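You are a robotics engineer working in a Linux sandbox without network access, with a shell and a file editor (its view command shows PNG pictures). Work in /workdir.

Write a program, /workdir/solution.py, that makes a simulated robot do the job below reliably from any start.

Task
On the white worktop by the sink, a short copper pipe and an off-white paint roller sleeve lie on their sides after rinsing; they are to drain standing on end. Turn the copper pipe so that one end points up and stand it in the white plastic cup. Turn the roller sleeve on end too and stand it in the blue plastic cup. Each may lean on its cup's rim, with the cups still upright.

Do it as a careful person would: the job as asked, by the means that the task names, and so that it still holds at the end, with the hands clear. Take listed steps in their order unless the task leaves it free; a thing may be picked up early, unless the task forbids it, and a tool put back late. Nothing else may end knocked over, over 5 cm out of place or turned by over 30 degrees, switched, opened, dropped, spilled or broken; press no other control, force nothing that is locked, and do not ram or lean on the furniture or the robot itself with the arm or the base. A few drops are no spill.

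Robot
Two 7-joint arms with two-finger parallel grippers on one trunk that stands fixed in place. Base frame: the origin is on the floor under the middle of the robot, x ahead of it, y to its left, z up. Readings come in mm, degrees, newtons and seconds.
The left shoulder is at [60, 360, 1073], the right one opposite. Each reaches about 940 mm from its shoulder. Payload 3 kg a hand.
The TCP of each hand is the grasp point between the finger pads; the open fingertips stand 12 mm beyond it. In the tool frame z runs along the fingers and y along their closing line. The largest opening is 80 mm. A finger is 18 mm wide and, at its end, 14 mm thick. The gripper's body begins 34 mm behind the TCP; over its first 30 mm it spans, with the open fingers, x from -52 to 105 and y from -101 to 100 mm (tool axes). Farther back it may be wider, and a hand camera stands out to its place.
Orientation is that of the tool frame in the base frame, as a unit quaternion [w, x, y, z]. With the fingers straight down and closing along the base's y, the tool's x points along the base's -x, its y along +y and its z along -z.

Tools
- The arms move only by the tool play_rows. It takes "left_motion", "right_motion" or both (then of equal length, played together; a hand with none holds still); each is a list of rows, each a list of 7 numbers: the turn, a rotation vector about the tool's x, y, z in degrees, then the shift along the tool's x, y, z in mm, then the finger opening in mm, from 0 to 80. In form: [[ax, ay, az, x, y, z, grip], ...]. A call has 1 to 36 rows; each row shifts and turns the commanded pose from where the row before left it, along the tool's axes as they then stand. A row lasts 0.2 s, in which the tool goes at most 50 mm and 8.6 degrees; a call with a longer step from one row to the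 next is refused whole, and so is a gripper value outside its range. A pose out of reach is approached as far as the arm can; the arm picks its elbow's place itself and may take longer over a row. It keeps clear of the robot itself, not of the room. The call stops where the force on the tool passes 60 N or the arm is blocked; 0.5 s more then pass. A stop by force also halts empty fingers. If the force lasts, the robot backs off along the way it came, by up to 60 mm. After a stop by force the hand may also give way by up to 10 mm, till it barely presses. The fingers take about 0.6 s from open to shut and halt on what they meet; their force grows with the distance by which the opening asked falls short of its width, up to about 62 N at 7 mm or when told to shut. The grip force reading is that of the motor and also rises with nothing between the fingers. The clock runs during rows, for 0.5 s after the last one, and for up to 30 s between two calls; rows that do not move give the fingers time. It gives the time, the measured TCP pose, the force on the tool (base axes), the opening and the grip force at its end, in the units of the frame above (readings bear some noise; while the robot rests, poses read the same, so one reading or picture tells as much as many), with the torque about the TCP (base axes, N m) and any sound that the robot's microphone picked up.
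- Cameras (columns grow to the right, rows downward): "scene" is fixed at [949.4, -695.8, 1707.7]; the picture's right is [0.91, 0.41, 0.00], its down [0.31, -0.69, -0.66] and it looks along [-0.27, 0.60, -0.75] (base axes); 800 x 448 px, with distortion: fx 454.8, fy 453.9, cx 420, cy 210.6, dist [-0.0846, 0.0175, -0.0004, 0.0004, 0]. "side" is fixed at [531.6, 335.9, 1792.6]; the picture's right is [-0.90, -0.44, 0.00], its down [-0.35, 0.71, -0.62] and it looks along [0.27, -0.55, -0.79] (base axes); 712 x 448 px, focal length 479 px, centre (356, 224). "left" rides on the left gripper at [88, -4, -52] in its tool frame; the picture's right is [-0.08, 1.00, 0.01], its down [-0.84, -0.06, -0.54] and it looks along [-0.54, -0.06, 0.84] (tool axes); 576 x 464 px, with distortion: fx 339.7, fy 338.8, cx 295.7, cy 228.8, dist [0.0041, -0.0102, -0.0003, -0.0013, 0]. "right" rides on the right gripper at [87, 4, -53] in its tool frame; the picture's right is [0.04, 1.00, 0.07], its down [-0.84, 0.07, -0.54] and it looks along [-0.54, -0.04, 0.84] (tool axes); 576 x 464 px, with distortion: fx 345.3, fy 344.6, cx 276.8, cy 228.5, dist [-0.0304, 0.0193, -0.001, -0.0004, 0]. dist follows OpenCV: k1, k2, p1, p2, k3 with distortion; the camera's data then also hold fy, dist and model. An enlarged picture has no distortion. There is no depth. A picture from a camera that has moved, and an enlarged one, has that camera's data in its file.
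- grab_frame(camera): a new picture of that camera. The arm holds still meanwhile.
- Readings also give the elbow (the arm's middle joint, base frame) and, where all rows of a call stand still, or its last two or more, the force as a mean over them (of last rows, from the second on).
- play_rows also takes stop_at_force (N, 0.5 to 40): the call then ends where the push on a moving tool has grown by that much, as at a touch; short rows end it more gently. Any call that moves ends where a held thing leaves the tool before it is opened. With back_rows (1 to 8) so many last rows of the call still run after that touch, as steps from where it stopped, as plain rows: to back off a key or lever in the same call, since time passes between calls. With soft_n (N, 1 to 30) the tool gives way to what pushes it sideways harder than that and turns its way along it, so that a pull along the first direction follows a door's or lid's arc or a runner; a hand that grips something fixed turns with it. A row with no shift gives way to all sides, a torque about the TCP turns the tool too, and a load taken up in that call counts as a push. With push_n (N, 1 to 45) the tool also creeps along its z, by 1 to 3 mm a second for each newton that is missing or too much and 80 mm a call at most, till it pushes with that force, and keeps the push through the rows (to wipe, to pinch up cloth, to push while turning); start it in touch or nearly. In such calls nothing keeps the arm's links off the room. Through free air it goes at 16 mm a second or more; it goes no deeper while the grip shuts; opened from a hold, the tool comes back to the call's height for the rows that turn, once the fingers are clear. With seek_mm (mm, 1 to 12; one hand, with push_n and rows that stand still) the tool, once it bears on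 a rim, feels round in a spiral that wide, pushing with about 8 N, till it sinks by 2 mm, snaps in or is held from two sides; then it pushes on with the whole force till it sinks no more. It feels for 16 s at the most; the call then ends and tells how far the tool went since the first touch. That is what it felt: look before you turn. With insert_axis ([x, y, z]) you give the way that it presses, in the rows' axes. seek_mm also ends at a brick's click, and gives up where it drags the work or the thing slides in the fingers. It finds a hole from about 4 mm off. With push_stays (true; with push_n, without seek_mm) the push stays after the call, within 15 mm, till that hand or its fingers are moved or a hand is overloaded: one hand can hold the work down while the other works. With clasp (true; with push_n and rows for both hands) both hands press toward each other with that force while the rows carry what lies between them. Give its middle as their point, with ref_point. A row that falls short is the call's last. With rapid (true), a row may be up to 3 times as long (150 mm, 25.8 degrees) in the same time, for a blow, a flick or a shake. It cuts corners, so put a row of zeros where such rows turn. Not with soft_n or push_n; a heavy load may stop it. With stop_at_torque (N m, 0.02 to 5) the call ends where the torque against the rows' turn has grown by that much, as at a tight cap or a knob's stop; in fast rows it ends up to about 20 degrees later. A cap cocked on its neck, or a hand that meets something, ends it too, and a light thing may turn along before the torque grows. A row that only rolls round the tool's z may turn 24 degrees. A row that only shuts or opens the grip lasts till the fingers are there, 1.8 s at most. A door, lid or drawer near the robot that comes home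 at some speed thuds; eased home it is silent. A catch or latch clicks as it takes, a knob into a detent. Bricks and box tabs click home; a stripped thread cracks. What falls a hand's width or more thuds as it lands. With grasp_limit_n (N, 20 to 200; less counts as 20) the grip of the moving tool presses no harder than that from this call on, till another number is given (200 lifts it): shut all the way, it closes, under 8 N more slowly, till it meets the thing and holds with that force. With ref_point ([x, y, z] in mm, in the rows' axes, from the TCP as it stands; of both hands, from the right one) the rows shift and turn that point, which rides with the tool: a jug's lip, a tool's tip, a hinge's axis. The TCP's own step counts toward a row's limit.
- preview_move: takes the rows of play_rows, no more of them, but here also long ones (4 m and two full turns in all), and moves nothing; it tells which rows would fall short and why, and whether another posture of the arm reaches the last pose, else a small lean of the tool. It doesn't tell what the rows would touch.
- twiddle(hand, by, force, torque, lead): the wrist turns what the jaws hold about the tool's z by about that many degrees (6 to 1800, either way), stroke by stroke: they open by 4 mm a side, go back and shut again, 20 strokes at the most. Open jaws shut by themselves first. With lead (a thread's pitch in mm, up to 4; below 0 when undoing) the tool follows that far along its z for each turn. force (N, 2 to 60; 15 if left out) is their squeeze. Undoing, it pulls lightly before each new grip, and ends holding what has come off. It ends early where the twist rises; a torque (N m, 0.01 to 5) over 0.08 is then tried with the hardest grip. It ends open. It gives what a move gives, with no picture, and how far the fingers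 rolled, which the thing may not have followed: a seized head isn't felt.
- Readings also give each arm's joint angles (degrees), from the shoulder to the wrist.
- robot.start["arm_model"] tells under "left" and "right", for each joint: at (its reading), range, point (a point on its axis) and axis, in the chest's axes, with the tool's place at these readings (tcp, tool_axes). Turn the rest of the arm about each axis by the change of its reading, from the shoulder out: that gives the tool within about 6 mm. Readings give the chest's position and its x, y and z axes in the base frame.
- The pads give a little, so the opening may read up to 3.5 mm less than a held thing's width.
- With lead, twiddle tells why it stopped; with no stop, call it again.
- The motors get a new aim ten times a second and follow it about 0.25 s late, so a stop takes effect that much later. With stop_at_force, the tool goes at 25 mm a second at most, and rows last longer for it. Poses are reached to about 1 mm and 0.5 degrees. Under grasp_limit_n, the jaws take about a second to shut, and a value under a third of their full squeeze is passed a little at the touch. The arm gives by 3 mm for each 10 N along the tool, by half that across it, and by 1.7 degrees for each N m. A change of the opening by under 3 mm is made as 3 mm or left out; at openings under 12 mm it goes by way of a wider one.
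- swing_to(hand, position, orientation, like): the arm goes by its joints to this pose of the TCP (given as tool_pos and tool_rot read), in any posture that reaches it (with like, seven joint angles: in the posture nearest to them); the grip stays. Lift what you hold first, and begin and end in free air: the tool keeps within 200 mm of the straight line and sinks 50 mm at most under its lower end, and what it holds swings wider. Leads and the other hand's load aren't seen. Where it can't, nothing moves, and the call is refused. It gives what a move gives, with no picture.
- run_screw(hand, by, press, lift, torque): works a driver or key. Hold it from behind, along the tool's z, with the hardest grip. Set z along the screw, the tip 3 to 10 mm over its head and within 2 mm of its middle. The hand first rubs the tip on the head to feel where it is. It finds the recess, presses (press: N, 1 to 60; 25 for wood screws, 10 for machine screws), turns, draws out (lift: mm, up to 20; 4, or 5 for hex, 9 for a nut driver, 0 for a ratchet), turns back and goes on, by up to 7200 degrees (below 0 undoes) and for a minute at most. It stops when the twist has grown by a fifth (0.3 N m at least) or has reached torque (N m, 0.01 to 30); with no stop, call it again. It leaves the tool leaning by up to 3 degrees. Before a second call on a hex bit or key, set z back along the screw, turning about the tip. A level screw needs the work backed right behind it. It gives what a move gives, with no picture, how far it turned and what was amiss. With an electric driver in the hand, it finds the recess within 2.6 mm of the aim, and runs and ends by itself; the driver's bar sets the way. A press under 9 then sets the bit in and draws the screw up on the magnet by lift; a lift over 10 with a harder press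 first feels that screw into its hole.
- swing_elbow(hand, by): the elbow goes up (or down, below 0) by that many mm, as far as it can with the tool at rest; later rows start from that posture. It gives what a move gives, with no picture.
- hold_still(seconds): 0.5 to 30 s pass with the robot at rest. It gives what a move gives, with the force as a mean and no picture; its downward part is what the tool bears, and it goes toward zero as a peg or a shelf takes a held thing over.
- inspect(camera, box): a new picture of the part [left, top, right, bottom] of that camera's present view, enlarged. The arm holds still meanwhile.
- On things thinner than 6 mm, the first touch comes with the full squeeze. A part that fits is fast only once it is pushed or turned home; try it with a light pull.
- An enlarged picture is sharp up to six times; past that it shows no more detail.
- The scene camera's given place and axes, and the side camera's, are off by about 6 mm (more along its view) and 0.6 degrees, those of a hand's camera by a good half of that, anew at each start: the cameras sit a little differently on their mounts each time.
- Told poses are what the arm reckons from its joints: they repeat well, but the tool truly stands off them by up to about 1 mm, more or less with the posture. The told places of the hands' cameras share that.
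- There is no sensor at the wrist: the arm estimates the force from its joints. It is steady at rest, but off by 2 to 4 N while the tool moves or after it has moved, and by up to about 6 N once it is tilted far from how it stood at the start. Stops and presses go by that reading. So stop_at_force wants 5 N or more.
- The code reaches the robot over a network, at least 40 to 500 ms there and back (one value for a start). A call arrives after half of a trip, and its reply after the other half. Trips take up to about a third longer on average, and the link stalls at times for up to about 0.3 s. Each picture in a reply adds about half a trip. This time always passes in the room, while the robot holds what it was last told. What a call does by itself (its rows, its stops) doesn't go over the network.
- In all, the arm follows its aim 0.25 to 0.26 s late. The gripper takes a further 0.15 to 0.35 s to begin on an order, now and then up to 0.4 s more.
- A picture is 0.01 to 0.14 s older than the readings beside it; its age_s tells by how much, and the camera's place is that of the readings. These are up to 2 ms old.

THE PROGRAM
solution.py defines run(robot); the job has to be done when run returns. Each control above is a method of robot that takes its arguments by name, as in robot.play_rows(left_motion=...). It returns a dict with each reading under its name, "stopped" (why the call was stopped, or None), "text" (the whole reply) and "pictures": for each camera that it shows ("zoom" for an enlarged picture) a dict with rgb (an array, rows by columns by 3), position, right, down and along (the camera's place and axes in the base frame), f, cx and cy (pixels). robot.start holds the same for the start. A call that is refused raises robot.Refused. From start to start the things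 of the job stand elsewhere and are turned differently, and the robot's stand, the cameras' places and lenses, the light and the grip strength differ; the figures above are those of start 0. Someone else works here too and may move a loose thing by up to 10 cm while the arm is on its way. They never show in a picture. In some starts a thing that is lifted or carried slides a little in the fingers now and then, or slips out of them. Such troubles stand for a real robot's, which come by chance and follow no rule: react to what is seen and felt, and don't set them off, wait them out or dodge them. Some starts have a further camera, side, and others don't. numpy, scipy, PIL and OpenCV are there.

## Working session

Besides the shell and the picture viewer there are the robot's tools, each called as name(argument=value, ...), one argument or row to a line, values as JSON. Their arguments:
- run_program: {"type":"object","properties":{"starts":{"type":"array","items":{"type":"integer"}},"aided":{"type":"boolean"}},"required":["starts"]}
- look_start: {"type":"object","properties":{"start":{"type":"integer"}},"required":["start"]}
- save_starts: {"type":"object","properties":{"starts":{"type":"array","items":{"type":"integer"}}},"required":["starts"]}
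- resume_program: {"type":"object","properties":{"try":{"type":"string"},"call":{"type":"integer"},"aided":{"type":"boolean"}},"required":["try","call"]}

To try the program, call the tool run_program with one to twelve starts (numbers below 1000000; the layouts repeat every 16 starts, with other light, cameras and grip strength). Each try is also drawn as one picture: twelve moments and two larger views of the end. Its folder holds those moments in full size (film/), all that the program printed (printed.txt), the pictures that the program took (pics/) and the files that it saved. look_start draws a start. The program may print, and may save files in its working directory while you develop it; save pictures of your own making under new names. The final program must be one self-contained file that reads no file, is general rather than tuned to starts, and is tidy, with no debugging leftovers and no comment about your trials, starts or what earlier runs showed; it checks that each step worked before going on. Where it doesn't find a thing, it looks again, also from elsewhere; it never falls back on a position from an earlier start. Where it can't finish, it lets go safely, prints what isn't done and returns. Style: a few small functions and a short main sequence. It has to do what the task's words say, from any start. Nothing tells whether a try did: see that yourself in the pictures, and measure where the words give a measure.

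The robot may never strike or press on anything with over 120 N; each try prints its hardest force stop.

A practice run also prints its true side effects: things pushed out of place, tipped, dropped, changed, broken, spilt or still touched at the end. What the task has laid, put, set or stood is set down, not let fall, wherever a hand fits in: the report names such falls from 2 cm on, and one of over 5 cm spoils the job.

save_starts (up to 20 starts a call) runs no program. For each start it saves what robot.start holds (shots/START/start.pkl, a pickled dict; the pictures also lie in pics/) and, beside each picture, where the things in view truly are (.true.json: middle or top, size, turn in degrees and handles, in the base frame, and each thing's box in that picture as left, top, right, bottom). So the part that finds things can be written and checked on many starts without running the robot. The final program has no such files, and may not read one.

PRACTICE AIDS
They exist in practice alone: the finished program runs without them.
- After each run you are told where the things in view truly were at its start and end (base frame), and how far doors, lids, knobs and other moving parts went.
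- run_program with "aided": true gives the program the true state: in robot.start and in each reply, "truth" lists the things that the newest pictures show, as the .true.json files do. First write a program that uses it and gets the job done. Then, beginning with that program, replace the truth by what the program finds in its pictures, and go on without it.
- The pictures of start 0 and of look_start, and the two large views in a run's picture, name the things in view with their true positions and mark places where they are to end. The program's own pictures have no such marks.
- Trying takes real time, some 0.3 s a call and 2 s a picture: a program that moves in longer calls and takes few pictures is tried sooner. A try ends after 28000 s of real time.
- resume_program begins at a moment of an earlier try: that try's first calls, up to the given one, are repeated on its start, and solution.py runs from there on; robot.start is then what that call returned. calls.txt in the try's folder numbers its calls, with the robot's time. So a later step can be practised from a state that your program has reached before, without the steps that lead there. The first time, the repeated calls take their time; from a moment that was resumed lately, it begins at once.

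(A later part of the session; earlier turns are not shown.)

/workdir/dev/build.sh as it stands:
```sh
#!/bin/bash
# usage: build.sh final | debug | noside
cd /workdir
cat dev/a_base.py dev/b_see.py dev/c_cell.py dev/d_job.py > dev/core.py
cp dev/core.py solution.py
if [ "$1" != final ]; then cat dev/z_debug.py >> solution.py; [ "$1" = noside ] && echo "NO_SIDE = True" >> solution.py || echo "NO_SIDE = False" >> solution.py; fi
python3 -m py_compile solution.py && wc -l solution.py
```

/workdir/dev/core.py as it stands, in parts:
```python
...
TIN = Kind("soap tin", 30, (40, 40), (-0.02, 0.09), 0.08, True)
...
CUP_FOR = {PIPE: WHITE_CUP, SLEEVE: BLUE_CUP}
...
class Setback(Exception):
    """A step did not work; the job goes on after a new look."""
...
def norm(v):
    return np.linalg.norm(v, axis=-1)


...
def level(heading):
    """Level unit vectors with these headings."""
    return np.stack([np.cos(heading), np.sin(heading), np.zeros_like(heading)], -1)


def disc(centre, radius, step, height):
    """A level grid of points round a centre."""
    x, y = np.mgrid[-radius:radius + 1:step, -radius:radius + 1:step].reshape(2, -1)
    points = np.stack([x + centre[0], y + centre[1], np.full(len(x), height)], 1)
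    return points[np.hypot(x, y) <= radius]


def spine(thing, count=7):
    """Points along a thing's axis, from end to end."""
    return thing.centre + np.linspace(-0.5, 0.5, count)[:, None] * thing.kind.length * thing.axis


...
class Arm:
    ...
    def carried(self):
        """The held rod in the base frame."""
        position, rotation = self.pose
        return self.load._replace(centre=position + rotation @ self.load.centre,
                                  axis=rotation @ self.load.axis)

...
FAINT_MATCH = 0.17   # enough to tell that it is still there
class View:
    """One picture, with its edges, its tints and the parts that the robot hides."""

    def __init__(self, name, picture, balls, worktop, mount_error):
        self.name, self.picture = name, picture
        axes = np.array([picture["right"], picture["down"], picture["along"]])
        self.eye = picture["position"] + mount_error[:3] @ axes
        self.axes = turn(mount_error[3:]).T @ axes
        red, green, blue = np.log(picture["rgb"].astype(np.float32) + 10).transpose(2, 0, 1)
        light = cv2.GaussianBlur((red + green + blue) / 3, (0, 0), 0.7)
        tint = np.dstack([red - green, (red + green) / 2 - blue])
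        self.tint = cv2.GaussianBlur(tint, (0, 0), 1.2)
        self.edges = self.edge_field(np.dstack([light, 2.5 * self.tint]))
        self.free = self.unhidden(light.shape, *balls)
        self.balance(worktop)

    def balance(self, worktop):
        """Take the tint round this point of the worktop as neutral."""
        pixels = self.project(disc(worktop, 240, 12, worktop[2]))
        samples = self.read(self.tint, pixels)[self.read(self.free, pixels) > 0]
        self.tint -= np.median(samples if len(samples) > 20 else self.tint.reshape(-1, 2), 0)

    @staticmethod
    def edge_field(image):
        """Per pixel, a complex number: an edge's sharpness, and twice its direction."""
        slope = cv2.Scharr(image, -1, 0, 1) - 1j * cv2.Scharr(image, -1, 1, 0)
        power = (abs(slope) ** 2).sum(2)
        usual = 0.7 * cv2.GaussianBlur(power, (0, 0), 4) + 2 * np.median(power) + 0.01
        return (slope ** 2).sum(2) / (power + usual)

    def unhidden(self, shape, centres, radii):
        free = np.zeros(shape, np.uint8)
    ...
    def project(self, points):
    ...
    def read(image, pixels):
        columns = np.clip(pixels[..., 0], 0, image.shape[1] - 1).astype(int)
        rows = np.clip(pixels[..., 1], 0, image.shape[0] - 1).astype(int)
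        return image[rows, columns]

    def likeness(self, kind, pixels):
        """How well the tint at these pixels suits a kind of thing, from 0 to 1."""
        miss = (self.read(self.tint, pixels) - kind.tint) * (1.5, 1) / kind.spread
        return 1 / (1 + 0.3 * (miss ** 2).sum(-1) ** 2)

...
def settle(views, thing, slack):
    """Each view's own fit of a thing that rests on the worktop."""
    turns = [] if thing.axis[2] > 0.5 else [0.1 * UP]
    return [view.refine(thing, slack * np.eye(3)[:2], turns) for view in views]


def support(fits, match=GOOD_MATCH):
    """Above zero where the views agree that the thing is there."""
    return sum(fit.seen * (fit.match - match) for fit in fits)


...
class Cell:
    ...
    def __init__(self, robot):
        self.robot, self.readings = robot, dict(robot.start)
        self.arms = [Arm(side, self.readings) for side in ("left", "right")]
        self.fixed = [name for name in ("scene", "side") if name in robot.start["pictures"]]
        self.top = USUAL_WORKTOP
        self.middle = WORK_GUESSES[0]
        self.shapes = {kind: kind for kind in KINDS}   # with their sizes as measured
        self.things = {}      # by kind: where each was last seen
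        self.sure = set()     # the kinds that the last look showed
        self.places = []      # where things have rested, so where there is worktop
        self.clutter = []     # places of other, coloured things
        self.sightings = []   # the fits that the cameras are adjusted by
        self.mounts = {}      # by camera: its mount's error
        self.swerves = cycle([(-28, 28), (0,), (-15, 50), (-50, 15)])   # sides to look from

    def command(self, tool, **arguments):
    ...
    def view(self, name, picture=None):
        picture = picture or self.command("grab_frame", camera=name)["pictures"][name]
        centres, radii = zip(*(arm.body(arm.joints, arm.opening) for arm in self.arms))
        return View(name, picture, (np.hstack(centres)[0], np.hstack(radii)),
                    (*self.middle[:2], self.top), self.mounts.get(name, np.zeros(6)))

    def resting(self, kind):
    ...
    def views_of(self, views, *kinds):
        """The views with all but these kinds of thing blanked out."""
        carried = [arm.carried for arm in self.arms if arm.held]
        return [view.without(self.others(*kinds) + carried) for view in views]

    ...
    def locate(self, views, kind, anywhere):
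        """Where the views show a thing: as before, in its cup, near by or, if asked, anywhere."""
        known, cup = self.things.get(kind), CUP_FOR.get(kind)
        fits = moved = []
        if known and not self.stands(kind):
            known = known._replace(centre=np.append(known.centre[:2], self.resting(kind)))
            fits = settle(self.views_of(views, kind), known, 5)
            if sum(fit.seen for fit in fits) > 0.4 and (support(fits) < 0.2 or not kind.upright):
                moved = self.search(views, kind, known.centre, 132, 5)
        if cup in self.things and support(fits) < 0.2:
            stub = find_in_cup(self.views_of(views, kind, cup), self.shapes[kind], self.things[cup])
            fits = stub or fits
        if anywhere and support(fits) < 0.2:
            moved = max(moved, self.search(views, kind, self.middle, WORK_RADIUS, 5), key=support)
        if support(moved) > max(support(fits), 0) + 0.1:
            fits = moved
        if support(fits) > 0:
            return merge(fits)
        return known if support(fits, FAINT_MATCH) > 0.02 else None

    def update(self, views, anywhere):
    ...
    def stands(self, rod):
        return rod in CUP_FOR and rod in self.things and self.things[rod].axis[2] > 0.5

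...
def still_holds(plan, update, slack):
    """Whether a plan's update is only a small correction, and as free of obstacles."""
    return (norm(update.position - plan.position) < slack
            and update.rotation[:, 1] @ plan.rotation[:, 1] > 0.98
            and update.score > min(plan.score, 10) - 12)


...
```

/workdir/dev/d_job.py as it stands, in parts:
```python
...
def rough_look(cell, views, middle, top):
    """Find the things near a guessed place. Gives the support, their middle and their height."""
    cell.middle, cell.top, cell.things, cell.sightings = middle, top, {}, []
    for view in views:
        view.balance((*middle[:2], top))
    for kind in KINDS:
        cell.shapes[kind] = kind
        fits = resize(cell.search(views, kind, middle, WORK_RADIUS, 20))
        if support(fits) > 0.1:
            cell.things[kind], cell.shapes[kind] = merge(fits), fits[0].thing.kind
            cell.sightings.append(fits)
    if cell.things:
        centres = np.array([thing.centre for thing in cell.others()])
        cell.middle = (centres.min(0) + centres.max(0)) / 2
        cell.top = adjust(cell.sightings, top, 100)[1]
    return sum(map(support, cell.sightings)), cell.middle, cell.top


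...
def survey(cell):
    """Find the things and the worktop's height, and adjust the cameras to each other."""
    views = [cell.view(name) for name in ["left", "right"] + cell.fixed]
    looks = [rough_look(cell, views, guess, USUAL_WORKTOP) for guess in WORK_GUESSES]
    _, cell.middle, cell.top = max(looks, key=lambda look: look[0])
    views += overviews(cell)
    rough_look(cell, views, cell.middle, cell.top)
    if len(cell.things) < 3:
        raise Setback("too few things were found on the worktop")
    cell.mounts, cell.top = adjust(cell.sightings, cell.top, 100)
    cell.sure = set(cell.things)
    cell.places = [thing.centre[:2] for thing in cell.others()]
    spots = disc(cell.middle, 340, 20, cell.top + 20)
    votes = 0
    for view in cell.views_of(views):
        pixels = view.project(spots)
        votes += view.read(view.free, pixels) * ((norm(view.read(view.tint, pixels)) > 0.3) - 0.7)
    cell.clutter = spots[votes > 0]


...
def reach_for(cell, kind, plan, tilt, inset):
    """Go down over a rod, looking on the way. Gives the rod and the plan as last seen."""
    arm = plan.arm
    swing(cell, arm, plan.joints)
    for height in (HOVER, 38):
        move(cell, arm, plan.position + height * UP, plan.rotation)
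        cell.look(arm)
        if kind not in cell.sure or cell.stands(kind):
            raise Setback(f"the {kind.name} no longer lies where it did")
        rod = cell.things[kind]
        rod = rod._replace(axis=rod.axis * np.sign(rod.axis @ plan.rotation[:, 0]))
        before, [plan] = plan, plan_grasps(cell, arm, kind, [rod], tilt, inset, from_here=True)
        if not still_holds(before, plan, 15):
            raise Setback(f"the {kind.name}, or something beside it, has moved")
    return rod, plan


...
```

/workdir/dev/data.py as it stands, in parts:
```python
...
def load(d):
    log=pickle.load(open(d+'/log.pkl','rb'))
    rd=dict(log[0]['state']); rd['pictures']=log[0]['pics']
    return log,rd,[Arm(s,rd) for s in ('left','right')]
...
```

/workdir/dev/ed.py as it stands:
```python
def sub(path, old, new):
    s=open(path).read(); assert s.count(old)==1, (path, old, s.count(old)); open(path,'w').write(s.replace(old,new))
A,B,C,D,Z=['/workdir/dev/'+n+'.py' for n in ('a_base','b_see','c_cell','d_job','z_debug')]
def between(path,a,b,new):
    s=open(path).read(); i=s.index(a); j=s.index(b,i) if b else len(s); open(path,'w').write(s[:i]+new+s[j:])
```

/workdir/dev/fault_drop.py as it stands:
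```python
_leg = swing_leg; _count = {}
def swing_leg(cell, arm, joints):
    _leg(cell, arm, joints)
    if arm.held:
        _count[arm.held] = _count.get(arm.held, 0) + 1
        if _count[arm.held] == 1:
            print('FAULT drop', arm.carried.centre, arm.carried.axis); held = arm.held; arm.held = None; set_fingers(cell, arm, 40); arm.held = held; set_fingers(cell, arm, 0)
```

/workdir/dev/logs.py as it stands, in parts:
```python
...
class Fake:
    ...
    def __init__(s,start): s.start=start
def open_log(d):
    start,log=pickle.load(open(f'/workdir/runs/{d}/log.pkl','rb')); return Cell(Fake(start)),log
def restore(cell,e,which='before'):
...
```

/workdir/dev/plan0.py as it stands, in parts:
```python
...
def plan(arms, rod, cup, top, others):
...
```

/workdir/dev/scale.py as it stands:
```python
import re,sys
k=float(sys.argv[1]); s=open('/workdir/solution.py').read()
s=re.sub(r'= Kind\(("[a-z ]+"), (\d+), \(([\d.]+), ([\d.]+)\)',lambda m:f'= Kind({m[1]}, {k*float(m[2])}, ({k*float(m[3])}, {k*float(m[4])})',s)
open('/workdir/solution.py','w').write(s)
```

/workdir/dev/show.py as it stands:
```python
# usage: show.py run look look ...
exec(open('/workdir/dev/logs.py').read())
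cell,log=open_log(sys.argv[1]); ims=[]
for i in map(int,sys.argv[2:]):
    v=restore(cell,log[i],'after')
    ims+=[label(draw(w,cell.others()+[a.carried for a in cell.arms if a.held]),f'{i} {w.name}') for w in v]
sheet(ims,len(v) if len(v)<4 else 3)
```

```bash
cd /workdir && python3 - <<'E'
exec(open('dev/ed.py').read())
sub(B,'def __init__(self, name, picture, balls, worktop, mount_error):','def __init__(self, name, picture, balls, mount_error):')
between(B,'        self.balance(worktop)\n','    @staticmethod\n    def edge_field','''        self.neutral = np.zeros(2)   # the worktop's tint

''')
sub(B,'''    def likeness(self, kind, pixels):
        """How well the tint at these pixels suits a kind of thing, from 0 to 1."""
        miss = (self.read(self.tint, pixels) - kind.tint) * (1.5, 1) / kind.spread
''','''    def likeness(self, kind, pixels):
        """How well the tint at these pixels suits a kind of thing, from 0 to 1."""
        miss = (self.read(self.tint, pixels) - self.neutral - kind.tint) * (1.5, 1) / kind.spread
''')
sub(C,'''        self.mounts = {}      # by camera: its mount's error
''','''        self.mounts = {}      # by camera: its mount's error
        self.tints = {}       # by camera: the tints that it has seen on the worktop
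''')
sub(C,'''        return View(name, picture, (np.hstack(centres)[0], np.hstack(radii)),
                    (*self.middle[:2], self.top), self.mounts.get(name, np.zeros(6)))
''','''        balls = np.hstack(centres)[0], np.hstack(radii)
        return self.balance(View(name, picture, balls, self.mounts.get(name, np.zeros(6))))

    def balance(self, view):
        """The view, with the tint that its camera mostly sees on the worktop set as neutral."""
        pixels = view.project(disc(self.middle, 240, 12, self.top))
        before = self.tints.get(view.name, view.tint[::100, ::100].reshape(-1, 2))
        now = view.read(view.tint, pixels)[view.read(view.free, pixels) > 0]
        self.tints[view.name] = np.vstack([before, now])
        view.neutral = np.median(self.tints[view.name], 0)
        return view
''')
sub(D,'''    cell.middle, cell.top, cell.things, cell.sightings = middle, top, {}, []
    for view in views:
        view.balance((*middle[:2], top))
''','''    cell.middle, cell.top = middle, top
    cell.things, cell.tints, cell.sightings = {}, {}, []
    views = [cell.balance(view) for view in reversed(views)]
''')
sub(D,'''        votes += view.read(view.free, pixels) * ((norm(view.read(view.tint, pixels)) > 0.3) - 0.7)
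''','''        coloured = norm(view.read(view.tint, pixels) - view.neutral) > 0.3
        votes += view.read(view.free, pixels) * (coloured - 0.7)
''')
sub(D,'''        if not still_holds(before, plan, 15):
            raise Setback(f"the {kind.name}, or something beside it, has moved")
''','''        if norm(plan.position - before.position) > 15:
            raise Setback(f"the {kind.name} has moved")
        if not still_holds(before, plan, 15):
            arm.barred.append(before.joints)
            raise Setback(f"the planned way down to the {kind.name} does not hold")
''')
E
grep -n "\.tint\|balance" dev/[a-d]_*.py dev/t8.py; cat dev/t8.py
cat > dev/t15.py <<'E'
exec(open('/workdir/dev/logs.py').read())
from multiprocessing import Pool
def job(run):
    cell,log=open_log(run); out=[]; rng=np.random.default_rng(1)
    # pool from the last look (an overview)
    restore(cell,log[-1])
    for i,e in enumerate(log):
        v=restore(cell,e,'after')
        for a in cell.arms:
            if a.held and abs(a.carried.axis[2])>0.9:
                k=CUP_FOR[a.held]; tr=np.array(e['truth'][k.name]['centre']); known=cell.things[k]
                if norm((known.centre-tr)[:2])>8: continue
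                h=spine(a.carried)[-1,2]-cell.top-4
                vs=cell.views_of(v,k)
                f=settle(vs,known,5)
                w=[settle(vs,known._replace(centre=known.centre+rng.uniform(25,70)*level(rng.uniform(0,6.28))),5) for _ in range(4)]
                out.append((run,i,k.name,h,[(x.match,x.seen) for x in f],[[(x.match,x.seen) for x in ff] for ff in w]))
    return out
runs=[d[len('/workdir/runs/'):] for d in sorted(glob.glob('/workdir/runs/01[579]_*'))]
with Pool(4) as p: R=sum(p.map(job,runs),[])
pickle.dump(R,open('/tmp/t15.pkl','wb'))
E
nproc; time python3 dev/t15.py
```

```text
dev/b_see.py:20:        self.tint = cv2.GaussianBlur(tint, (0, 0), 1.2)
dev/b_see.py:21:        self.edges = self.edge_field(np.dstack([light, 2.5 * self.tint]))
dev/b_see.py:73:        miss = (self.read(self.tint, pixels) - self.neutral - kind.tint) * (1.5, 1) / kind.spread
dev/c_cell.py:20:        self.tints = {}       # by camera: the tints that it has seen on the worktop
dev/c_cell.py:36:        return self.balance(View(name, picture, balls, self.mounts.get(name, np.zeros(6))))
dev/c_cell.py:38:    def balance(self, view):
dev/c_cell.py:41:        before = self.tints.get(view.name, view.tint[::100, ::100].reshape(-1, 2))
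dev/c_cell.py:42:        now = view.read(view.tint, pixels)[view.read(view.free, pixels) > 0]
dev/c_cell.py:43:        self.tints[view.name] = np.vstack([before, now])
dev/c_cell.py:44:        view.neutral = np.median(self.tints[view.name], 0)
dev/d_job.py:80:    cell.things, cell.tints, cell.sightings = {}, {}, []
dev/d_job.py:81:    views = [cell.balance(view) for view in reversed(views)]
dev/d_job.py:128:        coloured = norm(view.read(view.tint, pixels) - view.neutral) > 0.3
exec(open('/workdir/dev/logs.py').read())
import json
N={'copper ferrule pipe':PIPE,'mini roller sleeve':SLEEVE,'white mixing cup':WHITE_CUP,'blue mixing cup':BLUE_CUP,'open soap paste tin':TIN}
def truth(s):
    T={}
    for f in glob.glob(f'/workdir/shots/{s}/pics/*.true.json'):
        tr=json.load(open(f))
        for t in (tr['things'] if isinstance(tr,dict) else tr):
            if t['name'] in N: k=N[t['name']]; T[k]=Thing(k,np.array(t['centre']),UP if k.upright else level(np.radians(t['yaw'])))
    return T
if __name__=='__main__' and sys.argv[0].endswith('t8.py'):
  for s in map(int,sys.argv[1:]):
    st=pickle.load(open(f'/workdir/shots/{s}/start.pkl','rb')); T=truth(s); st['pictures'].pop('side',None)
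    cell=Cell(Fake(st)); cell.middle=np.array([780,0,0.]); views=[cell.view(n,p) for n,p in st['pictures'].items()]; o=[]; t0=time.time()
    for g in 780*level(np.radians([0,-45,45])):
        r=rough_look(cell,views,g,900); o.append('%.1f z%3.0f '%(r[0],r[2]-T[PIPE].centre[2]+13)+' '.join(k.name[0]+('%.0f'%norm((t.centre-T[k].centre)[:2]) if k in T else '') for k,t in cell.things.items()))
    print(s,' | '.join(o),'%.0fs'%(time.time()-t0),flush=True)
2
real	0m34.333s
user	1m1.490s
sys	0m2.202s
```

```bash
cd /workdir && python3 - <<'E'
import pickle,numpy as np
R=pickle.load(open('/tmp/t15.pkl','rb'))
sup=lambda f:sum(s*(m-.17) for m,s in f)
raw=lambda f,t=.17:sum((.8*s+.2)*m-t*s for m,s in f)
for name,sel in (('all',slice(None)),('wrist',slice(0,1))):
  for lo,hi in ((95,130),(60,95),(20,60)):
    rs=[r for r in R if lo<r[3]<hi]
    for nm,fn in (('sup',sup),('raw',raw),('raw.22',lambda f:raw(f,.22))):
        g=np.sort([fn(r[4][sel]) for r in rs]); b=np.sort([fn(w[sel]) for r in rs for w in r[5]])
        print(name,lo,len(rs),nm,'good min',g[:7].round(3),'bad max',b[-5:].round(3))
print([(r[0][4:],r[1],np.round(r[4][0],2).tolist()) for r in R if 60<r[3]<95 and sup(r[4][:1])<.03])
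E
```

```text
all 95 40 sup good min [0.    0.    0.038 0.042 0.044 0.059 0.102] bad max [0.    0.    0.    0.    0.001]
all 95 40 raw good min [0.    0.    0.107 0.124 0.128 0.13  0.131] bad max [0.015 0.021 0.028 0.033 0.045]
all 95 40 raw.22 good min [0.    0.    0.081 0.093 0.094 0.102 0.103] bad max [0.004 0.015 0.016 0.029 0.036]
all 60 39 sup good min [0.001 0.008 0.01  0.076 0.079 0.098 0.109] bad max [-0.016 -0.015 -0.008 -0.006 -0.003]
all 60 39 raw good min [0.047 0.053 0.087 0.167 0.171 0.177 0.178] bad max [0.001 0.004 0.004 0.008 0.049]
all 60 39 raw.22 good min [0.027 0.04  0.046 0.133 0.143 0.146 0.151] bad max [-0.013 -0.011 -0.003 -0.001  0.001]
all 20 36 sup good min [0.011 0.088 0.129 0.13  0.15  0.166 0.183] bad max [-0.031 -0.028 -0.011 -0.009 -0.002]
all 20 36 raw good min [0.092 0.124 0.207 0.209 0.21  0.245 0.258] bad max [0.    0.006 0.009 0.01  0.042]
all 20 36 raw.22 good min [0.028 0.061 0.127 0.176 0.176 0.193 0.218] bad max [-0.033 -0.032 -0.     0.001  0.035]
wrist 95 40 sup good min [-0.004 -0.004 -0.002  0.     0.     0.     0.   ] bad max [0.    0.    0.    0.    0.003]
wrist 95 40 raw good min [-0.004 -0.002  0.     0.     0.     0.     0.   ] bad max [0.01  0.017 0.018 0.021 0.024]
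wrist 95 40 raw.22 good min [-0.005 -0.003  0.     0.     0.     0.     0.   ] bad max [0.006 0.007 0.007 0.011 0.016]
wrist 60 39 sup good min [-0.003 -0.     0.002  0.002  0.003  0.004  0.006] bad max [0. 0. 0. 0. 0.]
wrist 60 39 raw good min [0.019 0.031 0.037 0.039 0.039 0.041 0.047] bad max [0.006 0.007 0.007 0.009 0.02 ]
wrist 60 39 raw.22 good min [0.017 0.028 0.033 0.033 0.034 0.036 0.04 ] bad max [0.002 0.002 0.003 0.004 0.005]
wrist 20 36 sup good min [0.034 0.041 0.059 0.062 0.069 0.069 0.075] bad max [0.015 0.017 0.021 0.038 0.04 ]
wrist 20 36 raw good min [0.064 0.075 0.085 0.091 0.092 0.1   0.103] bad max [0.042 0.044 0.045 0.057 0.058]
wrist 20 36 raw.22 good min [0.044 0.055 0.058 0.061 0.067 0.069 0.07 ] bad max [0.024 0.024 0.026 0.029 0.029]
[('start20', 4, [0.21, 0.1]), ('start23', 8, [0.2, 0.09]), ('start24', 4, [0.26, 0.15]), ('start27', 14, [0.35, 0.16]), ('start28', 15, [0.32, 0.15]), ('start30', 4, [0.24, 0.09]), ('start30', 11, [0.33, 0.13]), ('start300005', 8, [0.2, 0.12]), ('start300005', 16, [0.28, 0.18]), ('start34', 7, [0.17, 0.06]), ('start34', 14, [0.28, 0.21]), ('start900011', 4, [0.19, 0.09]), ('start900011', 11, [0.3, 0.16]), ('start19', 12, [0.25, 0.13]), ('start19', 15, [0.23, 0.14]), ('start36', 5, [0.11, 0.05])]
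```

```bash
cd /workdir && python3 - <<'E'
exec(open('dev/ed.py').read())
sub(C,'support(fits, FAINT_MATCH) > 0.02 else None','support(fits, FAINT_MATCH) > 0 else None')
E
cat > dev/t16.py <<'E'
# replay all logged looks with the present code; list wrong or unsure results
exec(open('/workdir/dev/logs.py').read())
from multiprocessing import Pool
def job(run):
    cell,log=open_log(run); out=[]; restore(cell,log[-1])
    for i,e in enumerate(log):
        v=restore(cell,e); cell.update(v,anywhere=len(v)>len(cell.fixed)+1)
        for k,t in cell.things.items():
            if k.name not in e['truth'] or k==TIN: continue
            err=norm((t.centre-e['truth'][k.name]['centre'])[:2])
            if k not in cell.sure: out.append(f'{i}:{k.name[:2]}?')
            elif err>7 and not cell.stands(k): out.append(f'{i}:{k.name[:2]}={err:.0f}')
    return run+' '+' '.join(out)
runs=[d[len('/workdir/runs/'):] for p in sys.argv[1:] for d in sorted(glob.glob(f'/workdir/runs/{p}_*'))]
with Pool(2) as p:
    for r in p.imap(job,runs): print(r,flush=True)
E
time python3 dev/t16.py 015 017 019
```

```text
015_start19 5:bl?
015_start20 3:ro? 4:ro? 6:ro?
015_start23 7:ro?
015_start24 
015_start25 
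015_start26 1:co=8
015_start27 13:wh? 16:wh?
015_start28 
017_start29 
017_start30 11:wh? 12:wh? 13:wh?
017_start300005 8:wh? 10:wh?
017_start31 
017_start32 
017_start34 1:co?
017_start35 
017_start900011 
019_start19 5:ro? 7:ro? 8:bl? 8:wh? 9:bl? 9:wh? 11:wh? 14:wh? 17:ro? 18:ro? 19:ro? 20:ro? 23:bl? 28:bl?
019_start36 3:ro? 4:bl? 5:bl? 6:bl? 6:ro? 7:bl?
real	4m0.523s
user	7m38.603s
sys	0m1.434s
```

```bash
cd /workdir && sed -n 9,16p runs/017_start34/out.txt | cut -c1-150; sed -n 9,16p runs/015_start26/out.txt | cut -c1-150; python3 dev/show.py 015_start26 0 1; bash dev/build.sh noside && cat dev/fault_drop.py >> solution.py && python3 dev/scale.py 1.05 && python3 -m py_compile solution.py
```

```text
  choose_grasp copper pipe right 29 [35, 25, True] [  36.    9.  -12.  126.   -3.   10. -173.] (3s)
   look0 87.7 bl 1 | so 2 | wh 1 | co 1 | ro 1
   look1 93.0 bl 1 | so 2 | wh 1 | co? 86 | ro 2
Setback: the copper pipe no longer lies where it did
   look2 98.7 bl 2 | so 2 | wh 1 | co 1 | ro 1
  choose_grasp copper pipe right 29 [30, 25, True] [  31.   -4.   -9.  140.   -6.   14. -173.] (2s)
   look3 108.6 bl 1 | so 2 | wh 1 | co 1 | ro 2
   look4 114.0 bl 1 | so 2 | wh 1 | co 1 | ro 2
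  choose_grasp copper pipe right 26 [30, 25, True] [ 27.  28.  -3.  88. -32.  62. -88.] (2s)
   look0 65.0 bl 0 | so? 2 | wh 1 | co 2 | ro 1
   look1 67.3 bl 0 | so? 2 | wh 1 | co 8 | ro 1
Setback: the copper pipe has moved
   look2 70.1 bl 0 | so? 2 | wh 1 | co 1 | ro 1
  choose_grasp copper pipe right 24 [40, 25, True] [ 26.  45.  -5.  62. -39.  66. -92.] (2s)
   look3 75.2 bl 0 | so? 2 | wh 2 | co 2 | ro 1
   look4 77.4 bl 0 | so? 2 | wh 1 | co 2 | ro 1
1086 solution.py
```

View /workdir/pics/a.png

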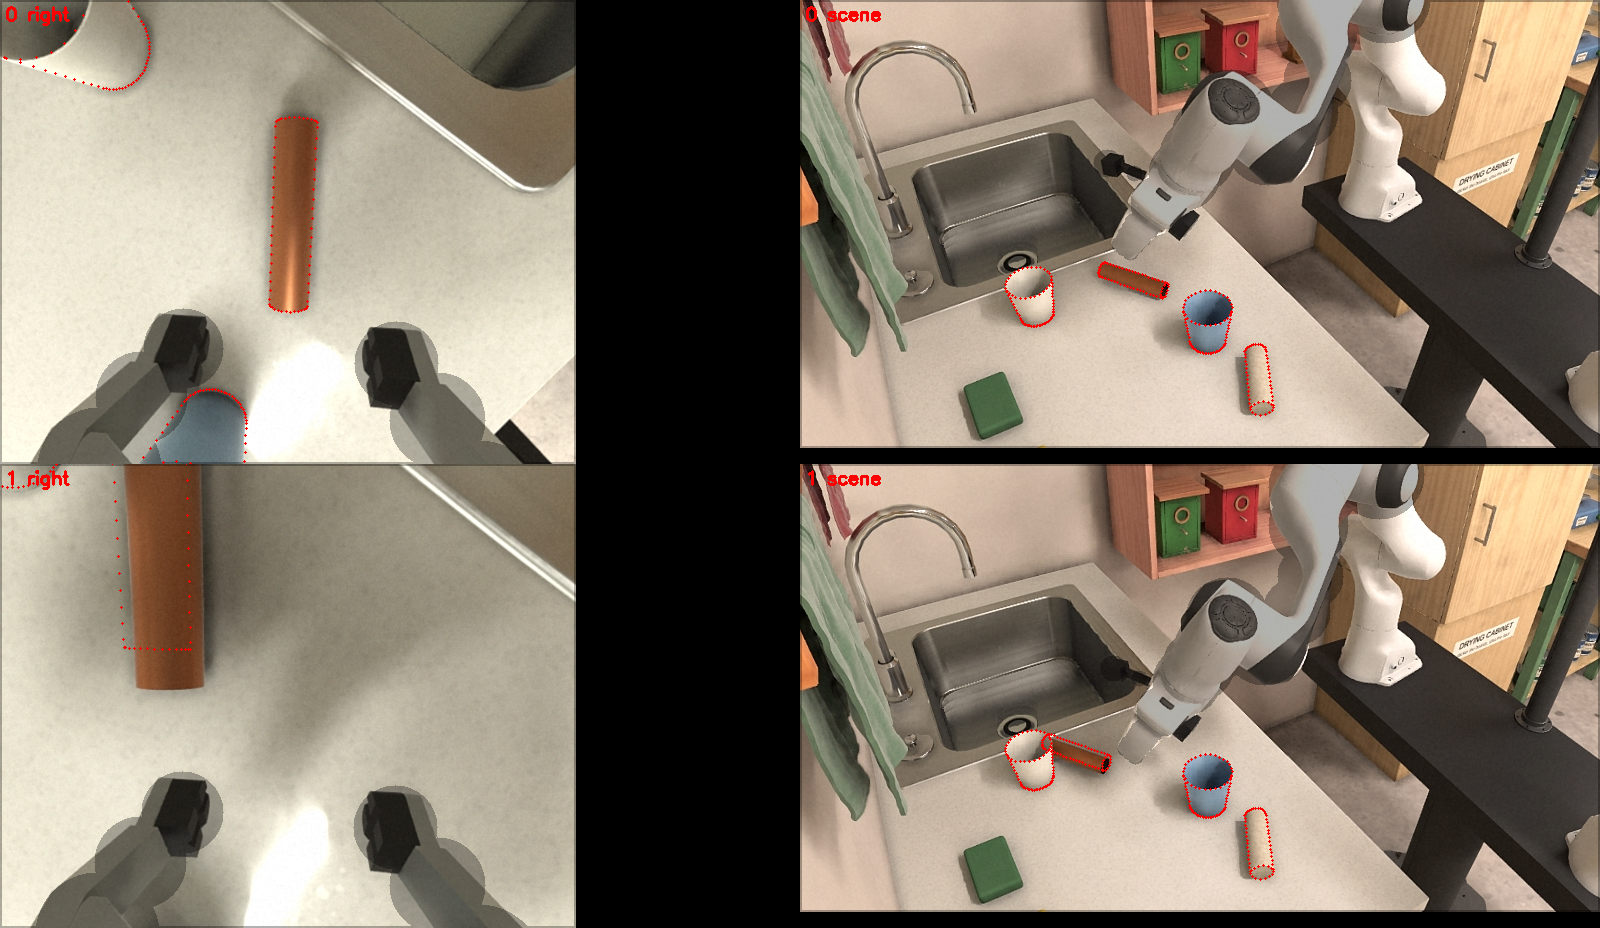

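run_program(
  starts=[1,6,10,13,15,8],
  aided=true,
)

```text
start 1: the program ran to its end; ended at 371 s after 176 calls; force stops 0; side effects: mini roller sleeve was dropped, not set down; copper pipe was dropped, not set down; picture: runs/020_start1/film.png
truly, at the start (base frame, mm): copper ferrule pipe middle [644.0, -129.0, 926.0], turned -5.0 degrees; white mixing cup middle [769.0, -118.0, 949.0], turned 1.0 degrees; mini roller sleeve middle [650.0, 146.0, 929.0], turned 49.0 degrees; blue mixing cup middle [914.0, 37.0, 949.0], turned 32.0 degrees
truly, at the end (base frame, mm): copper ferrule pipe middle [791.0, -108.0, 977.0], turned 172.0 degrees; white mixing cup middle [793.0, -108.0, 949.0], turned -10.0 degrees; mini roller sleeve middle [915.0, 38.0, 967.0], turned 17.0 degrees; blue mixing cup middle [913.0, 37.0, 949.0], turned 32.0 degrees; copper hide glue kettle middle [627.0, 448.0, 894.0], turned 103.0 degrees; green nest box roof middle [266.0, -841.0, 1120.0], turned to -0.0 degrees (shut 0.0, open 100.0); red toy tipper lorry rear axle middle [293.0, -846.0, 1293.0], turned to -0.0 degrees (shut 0.0, open 360.0); red toy tipper lorry tipping bed middle [274.0, -844.0, 1314.0], turned to -0.0 degrees (shut 0.0, open 50.0); measuring jug middle [688.0, 601.0, 918.0], turned -54.0 degrees; red toy tipper lorry middle [245.0, -842.0, 1316.0], turned 175.0 degrees; green nest box middle [266.0, -838.0, 1033.0], turned 174.0 degrees
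truly, parts that move: green nest box roof turns from 0 (shut) to 100 (open) degrees: -0 at the start, -0 to -0 on the way, -0 at the end; red toy tipper lorry rear axle turns from 0 (shut) to 360 (open) degrees: -0 at the start, -0 to -0 on the way, -0 at the end; red toy tipper lorry tipping bed turns from 0 (shut) to 50 (open) degrees: -0 at the start, -0 to -0 on the way, -0 at the end; hide glue heater switch turns from 0 (shut) to 90 (open) degrees: 0 at the start, 0 to 0 on the way, 0 at the end

start 6: the program ran to its end; ended at 255 s after 148 calls; force stops 0; side effects: mini roller sleeve was dropped, not set down; copper pipe was dropped, not set down; picture: runs/020_start6/film.png
truly, at the start (base frame, mm): copper ferrule pipe middle [440.0, -485.0, 914.0], turned -168.0 degrees; white mixing cup middle [612.0, -486.0, 936.0], turned 124.0 degrees; mini roller sleeve middle [570.0, -348.0, 917.0], turned 153.0 degrees; blue mixing cup middle [799.0, -506.0, 936.0], turned 119.0 degrees; open soap paste tin middle [695.0, -414.0, 916.0], turned 113.0 degrees; green hand towel middle [728.0, -771.0, 1317.0], its own corners [[649.0, -864.0, 1211.0], [817.0, -709.0, 1213.0], [796.0, -683.0, 1207.0], [641.0, -840.0, 1210.0]], 8% lying open
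truly, at the end (base frame, mm): copper ferrule pipe middle [613.0, -486.0, 965.0], turned 133.0 degrees; white mixing cup middle [610.0, -487.0, 936.0], turned 125.0 degrees; mini roller sleeve middle [801.0, -504.0, 955.0], turned 126.0 degrees; blue mixing cup middle [799.0, -505.0, 936.0], turned 119.0 degrees; open soap paste tin middle [696.0, -413.0, 916.0], turned 113.0 degrees
truly, parts that move: brush sink cupboard door turns from 0 (shut) to 94 (open) degrees: 0 at the start, 0 to 0 on the way, 0 at the end; hide glue heater switch turns from 0 (shut) to 90 (open) degrees: 0 at the start, 0 to 0 on the way, 0 at the end

start 10: the program ran to its end; ended at 314 s after 166 calls; force stops 0; side effects: copper pipe was dropped, not set down; mini roller sleeve was dropped, not set down; picture: runs/020_start10/film.png
truly, at the start (base frame, mm): copper ferrule pipe middle [758.0, -160.0, 928.0], turned 128.0 degrees; white mixing cup middle [923.0, -167.0, 950.0], turned 49.0 degrees; mini roller sleeve middle [676.0, 116.0, 930.0], turned -115.0 degrees; blue mixing cup middle [701.0, 6.0, 950.0], turned 177.0 degrees; open soap paste tin middle [745.0, 267.0, 930.0], turned 170.0 degrees
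truly, at the end (base frame, mm): copper ferrule pipe middle [954.0, -50.0, 928.0], turned -111.0 degrees; white mixing cup middle [923.0, -167.0, 950.0], turned 49.0 degrees; mini roller sleeve middle [701.0, 3.0, 969.0], turned -34.0 degrees; blue mixing cup middle [700.0, 5.0, 950.0], turned 177.0 degrees; copper hide glue kettle middle [587.0, 547.0, 895.0], turned 115.0 degrees; green nest box middle [394.0, -787.0, 1035.0], turned -178.0 degrees; measuring jug middle [634.0, 676.0, 919.0], turned -72.0 degrees; hide glue heater switch middle [699.0, 543.0, 893.0], turned to 0.0 degrees (shut 0.0, open 90.0)
truly, parts that move: hide glue heater switch turns from 0 (shut) to 90 (open) degrees: 0 at the start, 0 to 0 on the way, 0 at the end; tap spout turns from 0 (shut) to 60 (open) degrees: 0 at the start, 0 to 0 on the way, 0 at the end; brush sink cupboard door turns from 0 (shut) to 94 (open) degrees: 0 at the start, 0 to 0 on the way, 0 at the end

start 13: the program ran to its end; ended at 352 s after 164 calls; force stops 0; side effects: mini roller sleeve was dropped, not set down; copper pipe was dropped, not set down; picture: runs/020_start13/film.png
truly, at the start (base frame, mm): copper ferrule pipe middle [600.0, -164.0, 926.0], turned -179.0 degrees; white mixing cup middle [965.0, -352.0, 948.0], turned -30.0 degrees; mini roller sleeve middle [640.0, 31.0, 929.0], turned 12.0 degrees; blue mixing cup middle [798.0, -67.0, 948.0], turned -9.0 degrees; open soap paste tin middle [823.0, 116.0, 928.0], turned -129.0 degrees; copper hide glue kettle middle [599.0, 434.0, 893.0], turned 103.0 degrees
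truly, at the end (base frame, mm): copper ferrule pipe middle [965.0, -352.0, 977.0], turned -45.0 degrees; white mixing cup middle [965.0, -352.0, 948.0], turned -30.0 degrees; mini roller sleeve middle [798.0, -67.0, 967.0], turned -58.0 degrees; blue mixing cup middle [799.0, -67.0, 948.0], turned -9.0 degrees; copper hide glue kettle middle [599.0, 434.0, 893.0], turned 103.0 degrees; measuring jug middle [664.0, 540.0, 917.0], turned -119.0 degrees; hide glue heater switch middle [720.0, 430.0, 891.0], turned to 0.0 degrees (shut 0.0, open 90.0)
truly, parts that move: hide glue heater switch turns from 0 (shut) to 90 (open) degrees: 0 at the start, 0 to 0 on the way, 0 at the end; brush sink cupboard door turns from 0 (shut) to 94 (open) degrees: 0 at the start, 0 to 0 on the way, 0 at the end; tap spout turns from 0 (shut) to 60 (open) degrees: 0 at the start, 0 to 0 on the way, 0 at the end; tap lever turns from 0 (shut) to 40 (open) degrees: -0 at the start, -0 to -0 on the way, -0 at the end

start 15: the program ran to its end; ended at 479 s after 243 calls; force stops 0; side effects: mini roller sleeve was dropped, not set down; copper pipe was dropped, not set down; picture: runs/020_start15/film.png
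truly, at the start (base frame, mm): copper ferrule pipe middle [833.0, -278.0, 925.0], turned 4.0 degrees; white mixing cup middle [953.0, -317.0, 947.0], turned 53.0 degrees; mini roller sleeve middle [716.0, 21.0, 927.0], turned 47.0 degrees; blue mixing cup middle [895.0, -48.0, 947.0], turned 70.0 degrees; open soap paste tin middle [820.0, 132.0, 927.0], turned 179.0 degrees; copper hide glue kettle middle [697.0, 428.0, 892.0], turned 101.0 degrees
truly, at the end (base frame, mm): copper ferrule pipe middle [896.0, -179.0, 925.0], turned -84.0 degrees; white mixing cup middle [953.0, -317.0, 947.0], turned 53.0 degrees; mini roller sleeve middle [895.0, -47.0, 966.0], turned 29.0 degrees; blue mixing cup middle [894.0, -49.0, 947.0], turned 70.0 degrees; green nest box roof middle [266.0, -833.0, 1119.0], turned to -0.0 degrees (shut 0.0, open 100.0); green nest box middle [266.0, -830.0, 1032.0], turned 171.0 degrees; copper hide glue kettle middle [697.0, 428.0, 892.0], turned 101.0 degrees
truly, parts that move: tap spout turns from 0 (shut) to 60 (open) degrees: 0 at the start, 0 to 0 on the way, 0 at the end; green nest box roof turns from 0 (shut) to 100 (open) degrees: -0 at the start, -0 to -0 on the way, -0 at the end; brush sink cupboard door turns from 0 (shut) to 94 (open) degrees: 0 at the start, 0 to 0 on the way, 0 at the end; hide glue heater switch turns from 0 (shut) to 90 (open) degrees: 0 at the start, 0 to 0 on the way, 0 at the end

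start 8: the program ran to its end; ended at 398 s after 176 calls; force stops 0; side effects: mini roller sleeve was dropped, not set down; copper pipe was dropped, not set down; picture: runs/020_start8/film.png
truly, at the start (base frame, mm): copper ferrule pipe middle [722.0, -148.0, 923.0], turned 51.0 degrees; white mixing cup middle [708.0, 53.0, 945.0], turned -89.0 degrees; mini roller sleeve middle [650.0, 177.0, 926.0], turned 25.0 degrees; blue mixing cup middle [867.0, 74.0, 945.0], turned 75.0 degrees; open soap paste tin middle [775.0, 274.0, 925.0], turned -158.0 degrees
truly, at the end (base frame, mm): copper ferrule pipe middle [711.0, 56.0, 974.0], turned 124.0 degrees; white mixing cup middle [708.0, 53.0, 945.0], turned -89.0 degrees; mini roller sleeve middle [871.0, 74.0, 964.0], turned -21.0 degrees; blue mixing cup middle [868.0, 74.0, 945.0], turned 75.0 degrees; green nest box roof middle [369.0, -769.0, 1117.0], turned to -0.0 degrees (shut 0.0, open 100.0); green nest box middle [369.0, -766.0, 1030.0], turned -179.0 degrees; copper hide glue kettle middle [579.0, 547.0, 890.0], turned 112.0 degrees; red nest box roof middle [189.0, -777.0, 1117.0], turned to -0.0 degrees (shut 0.0, open 100.0); red nest box middle [189.0, -774.0, 1030.0], turned 180.0 degrees; hide glue heater switch middle [703.0, 557.0, 888.0], turned to 0.0 degrees (shut 0.0, open 90.0); measuring jug middle [595.0, 737.0, 915.0], turned -73.0 degrees
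truly, parts that move: red nest box roof turns from 0 (shut) to 100 (open) degrees: -0 at the start, -0 to -0 on the way, -0 at the end; hide glue heater switch turns from 0 (shut) to 90 (open) degrees: 0 at the start, 0 to 0 on the way, 0 at the end; green nest box roof turns from 0 (shut) to 100 (open) degrees: -0 at the start, -0 to -0 on the way, -0 at the end
```

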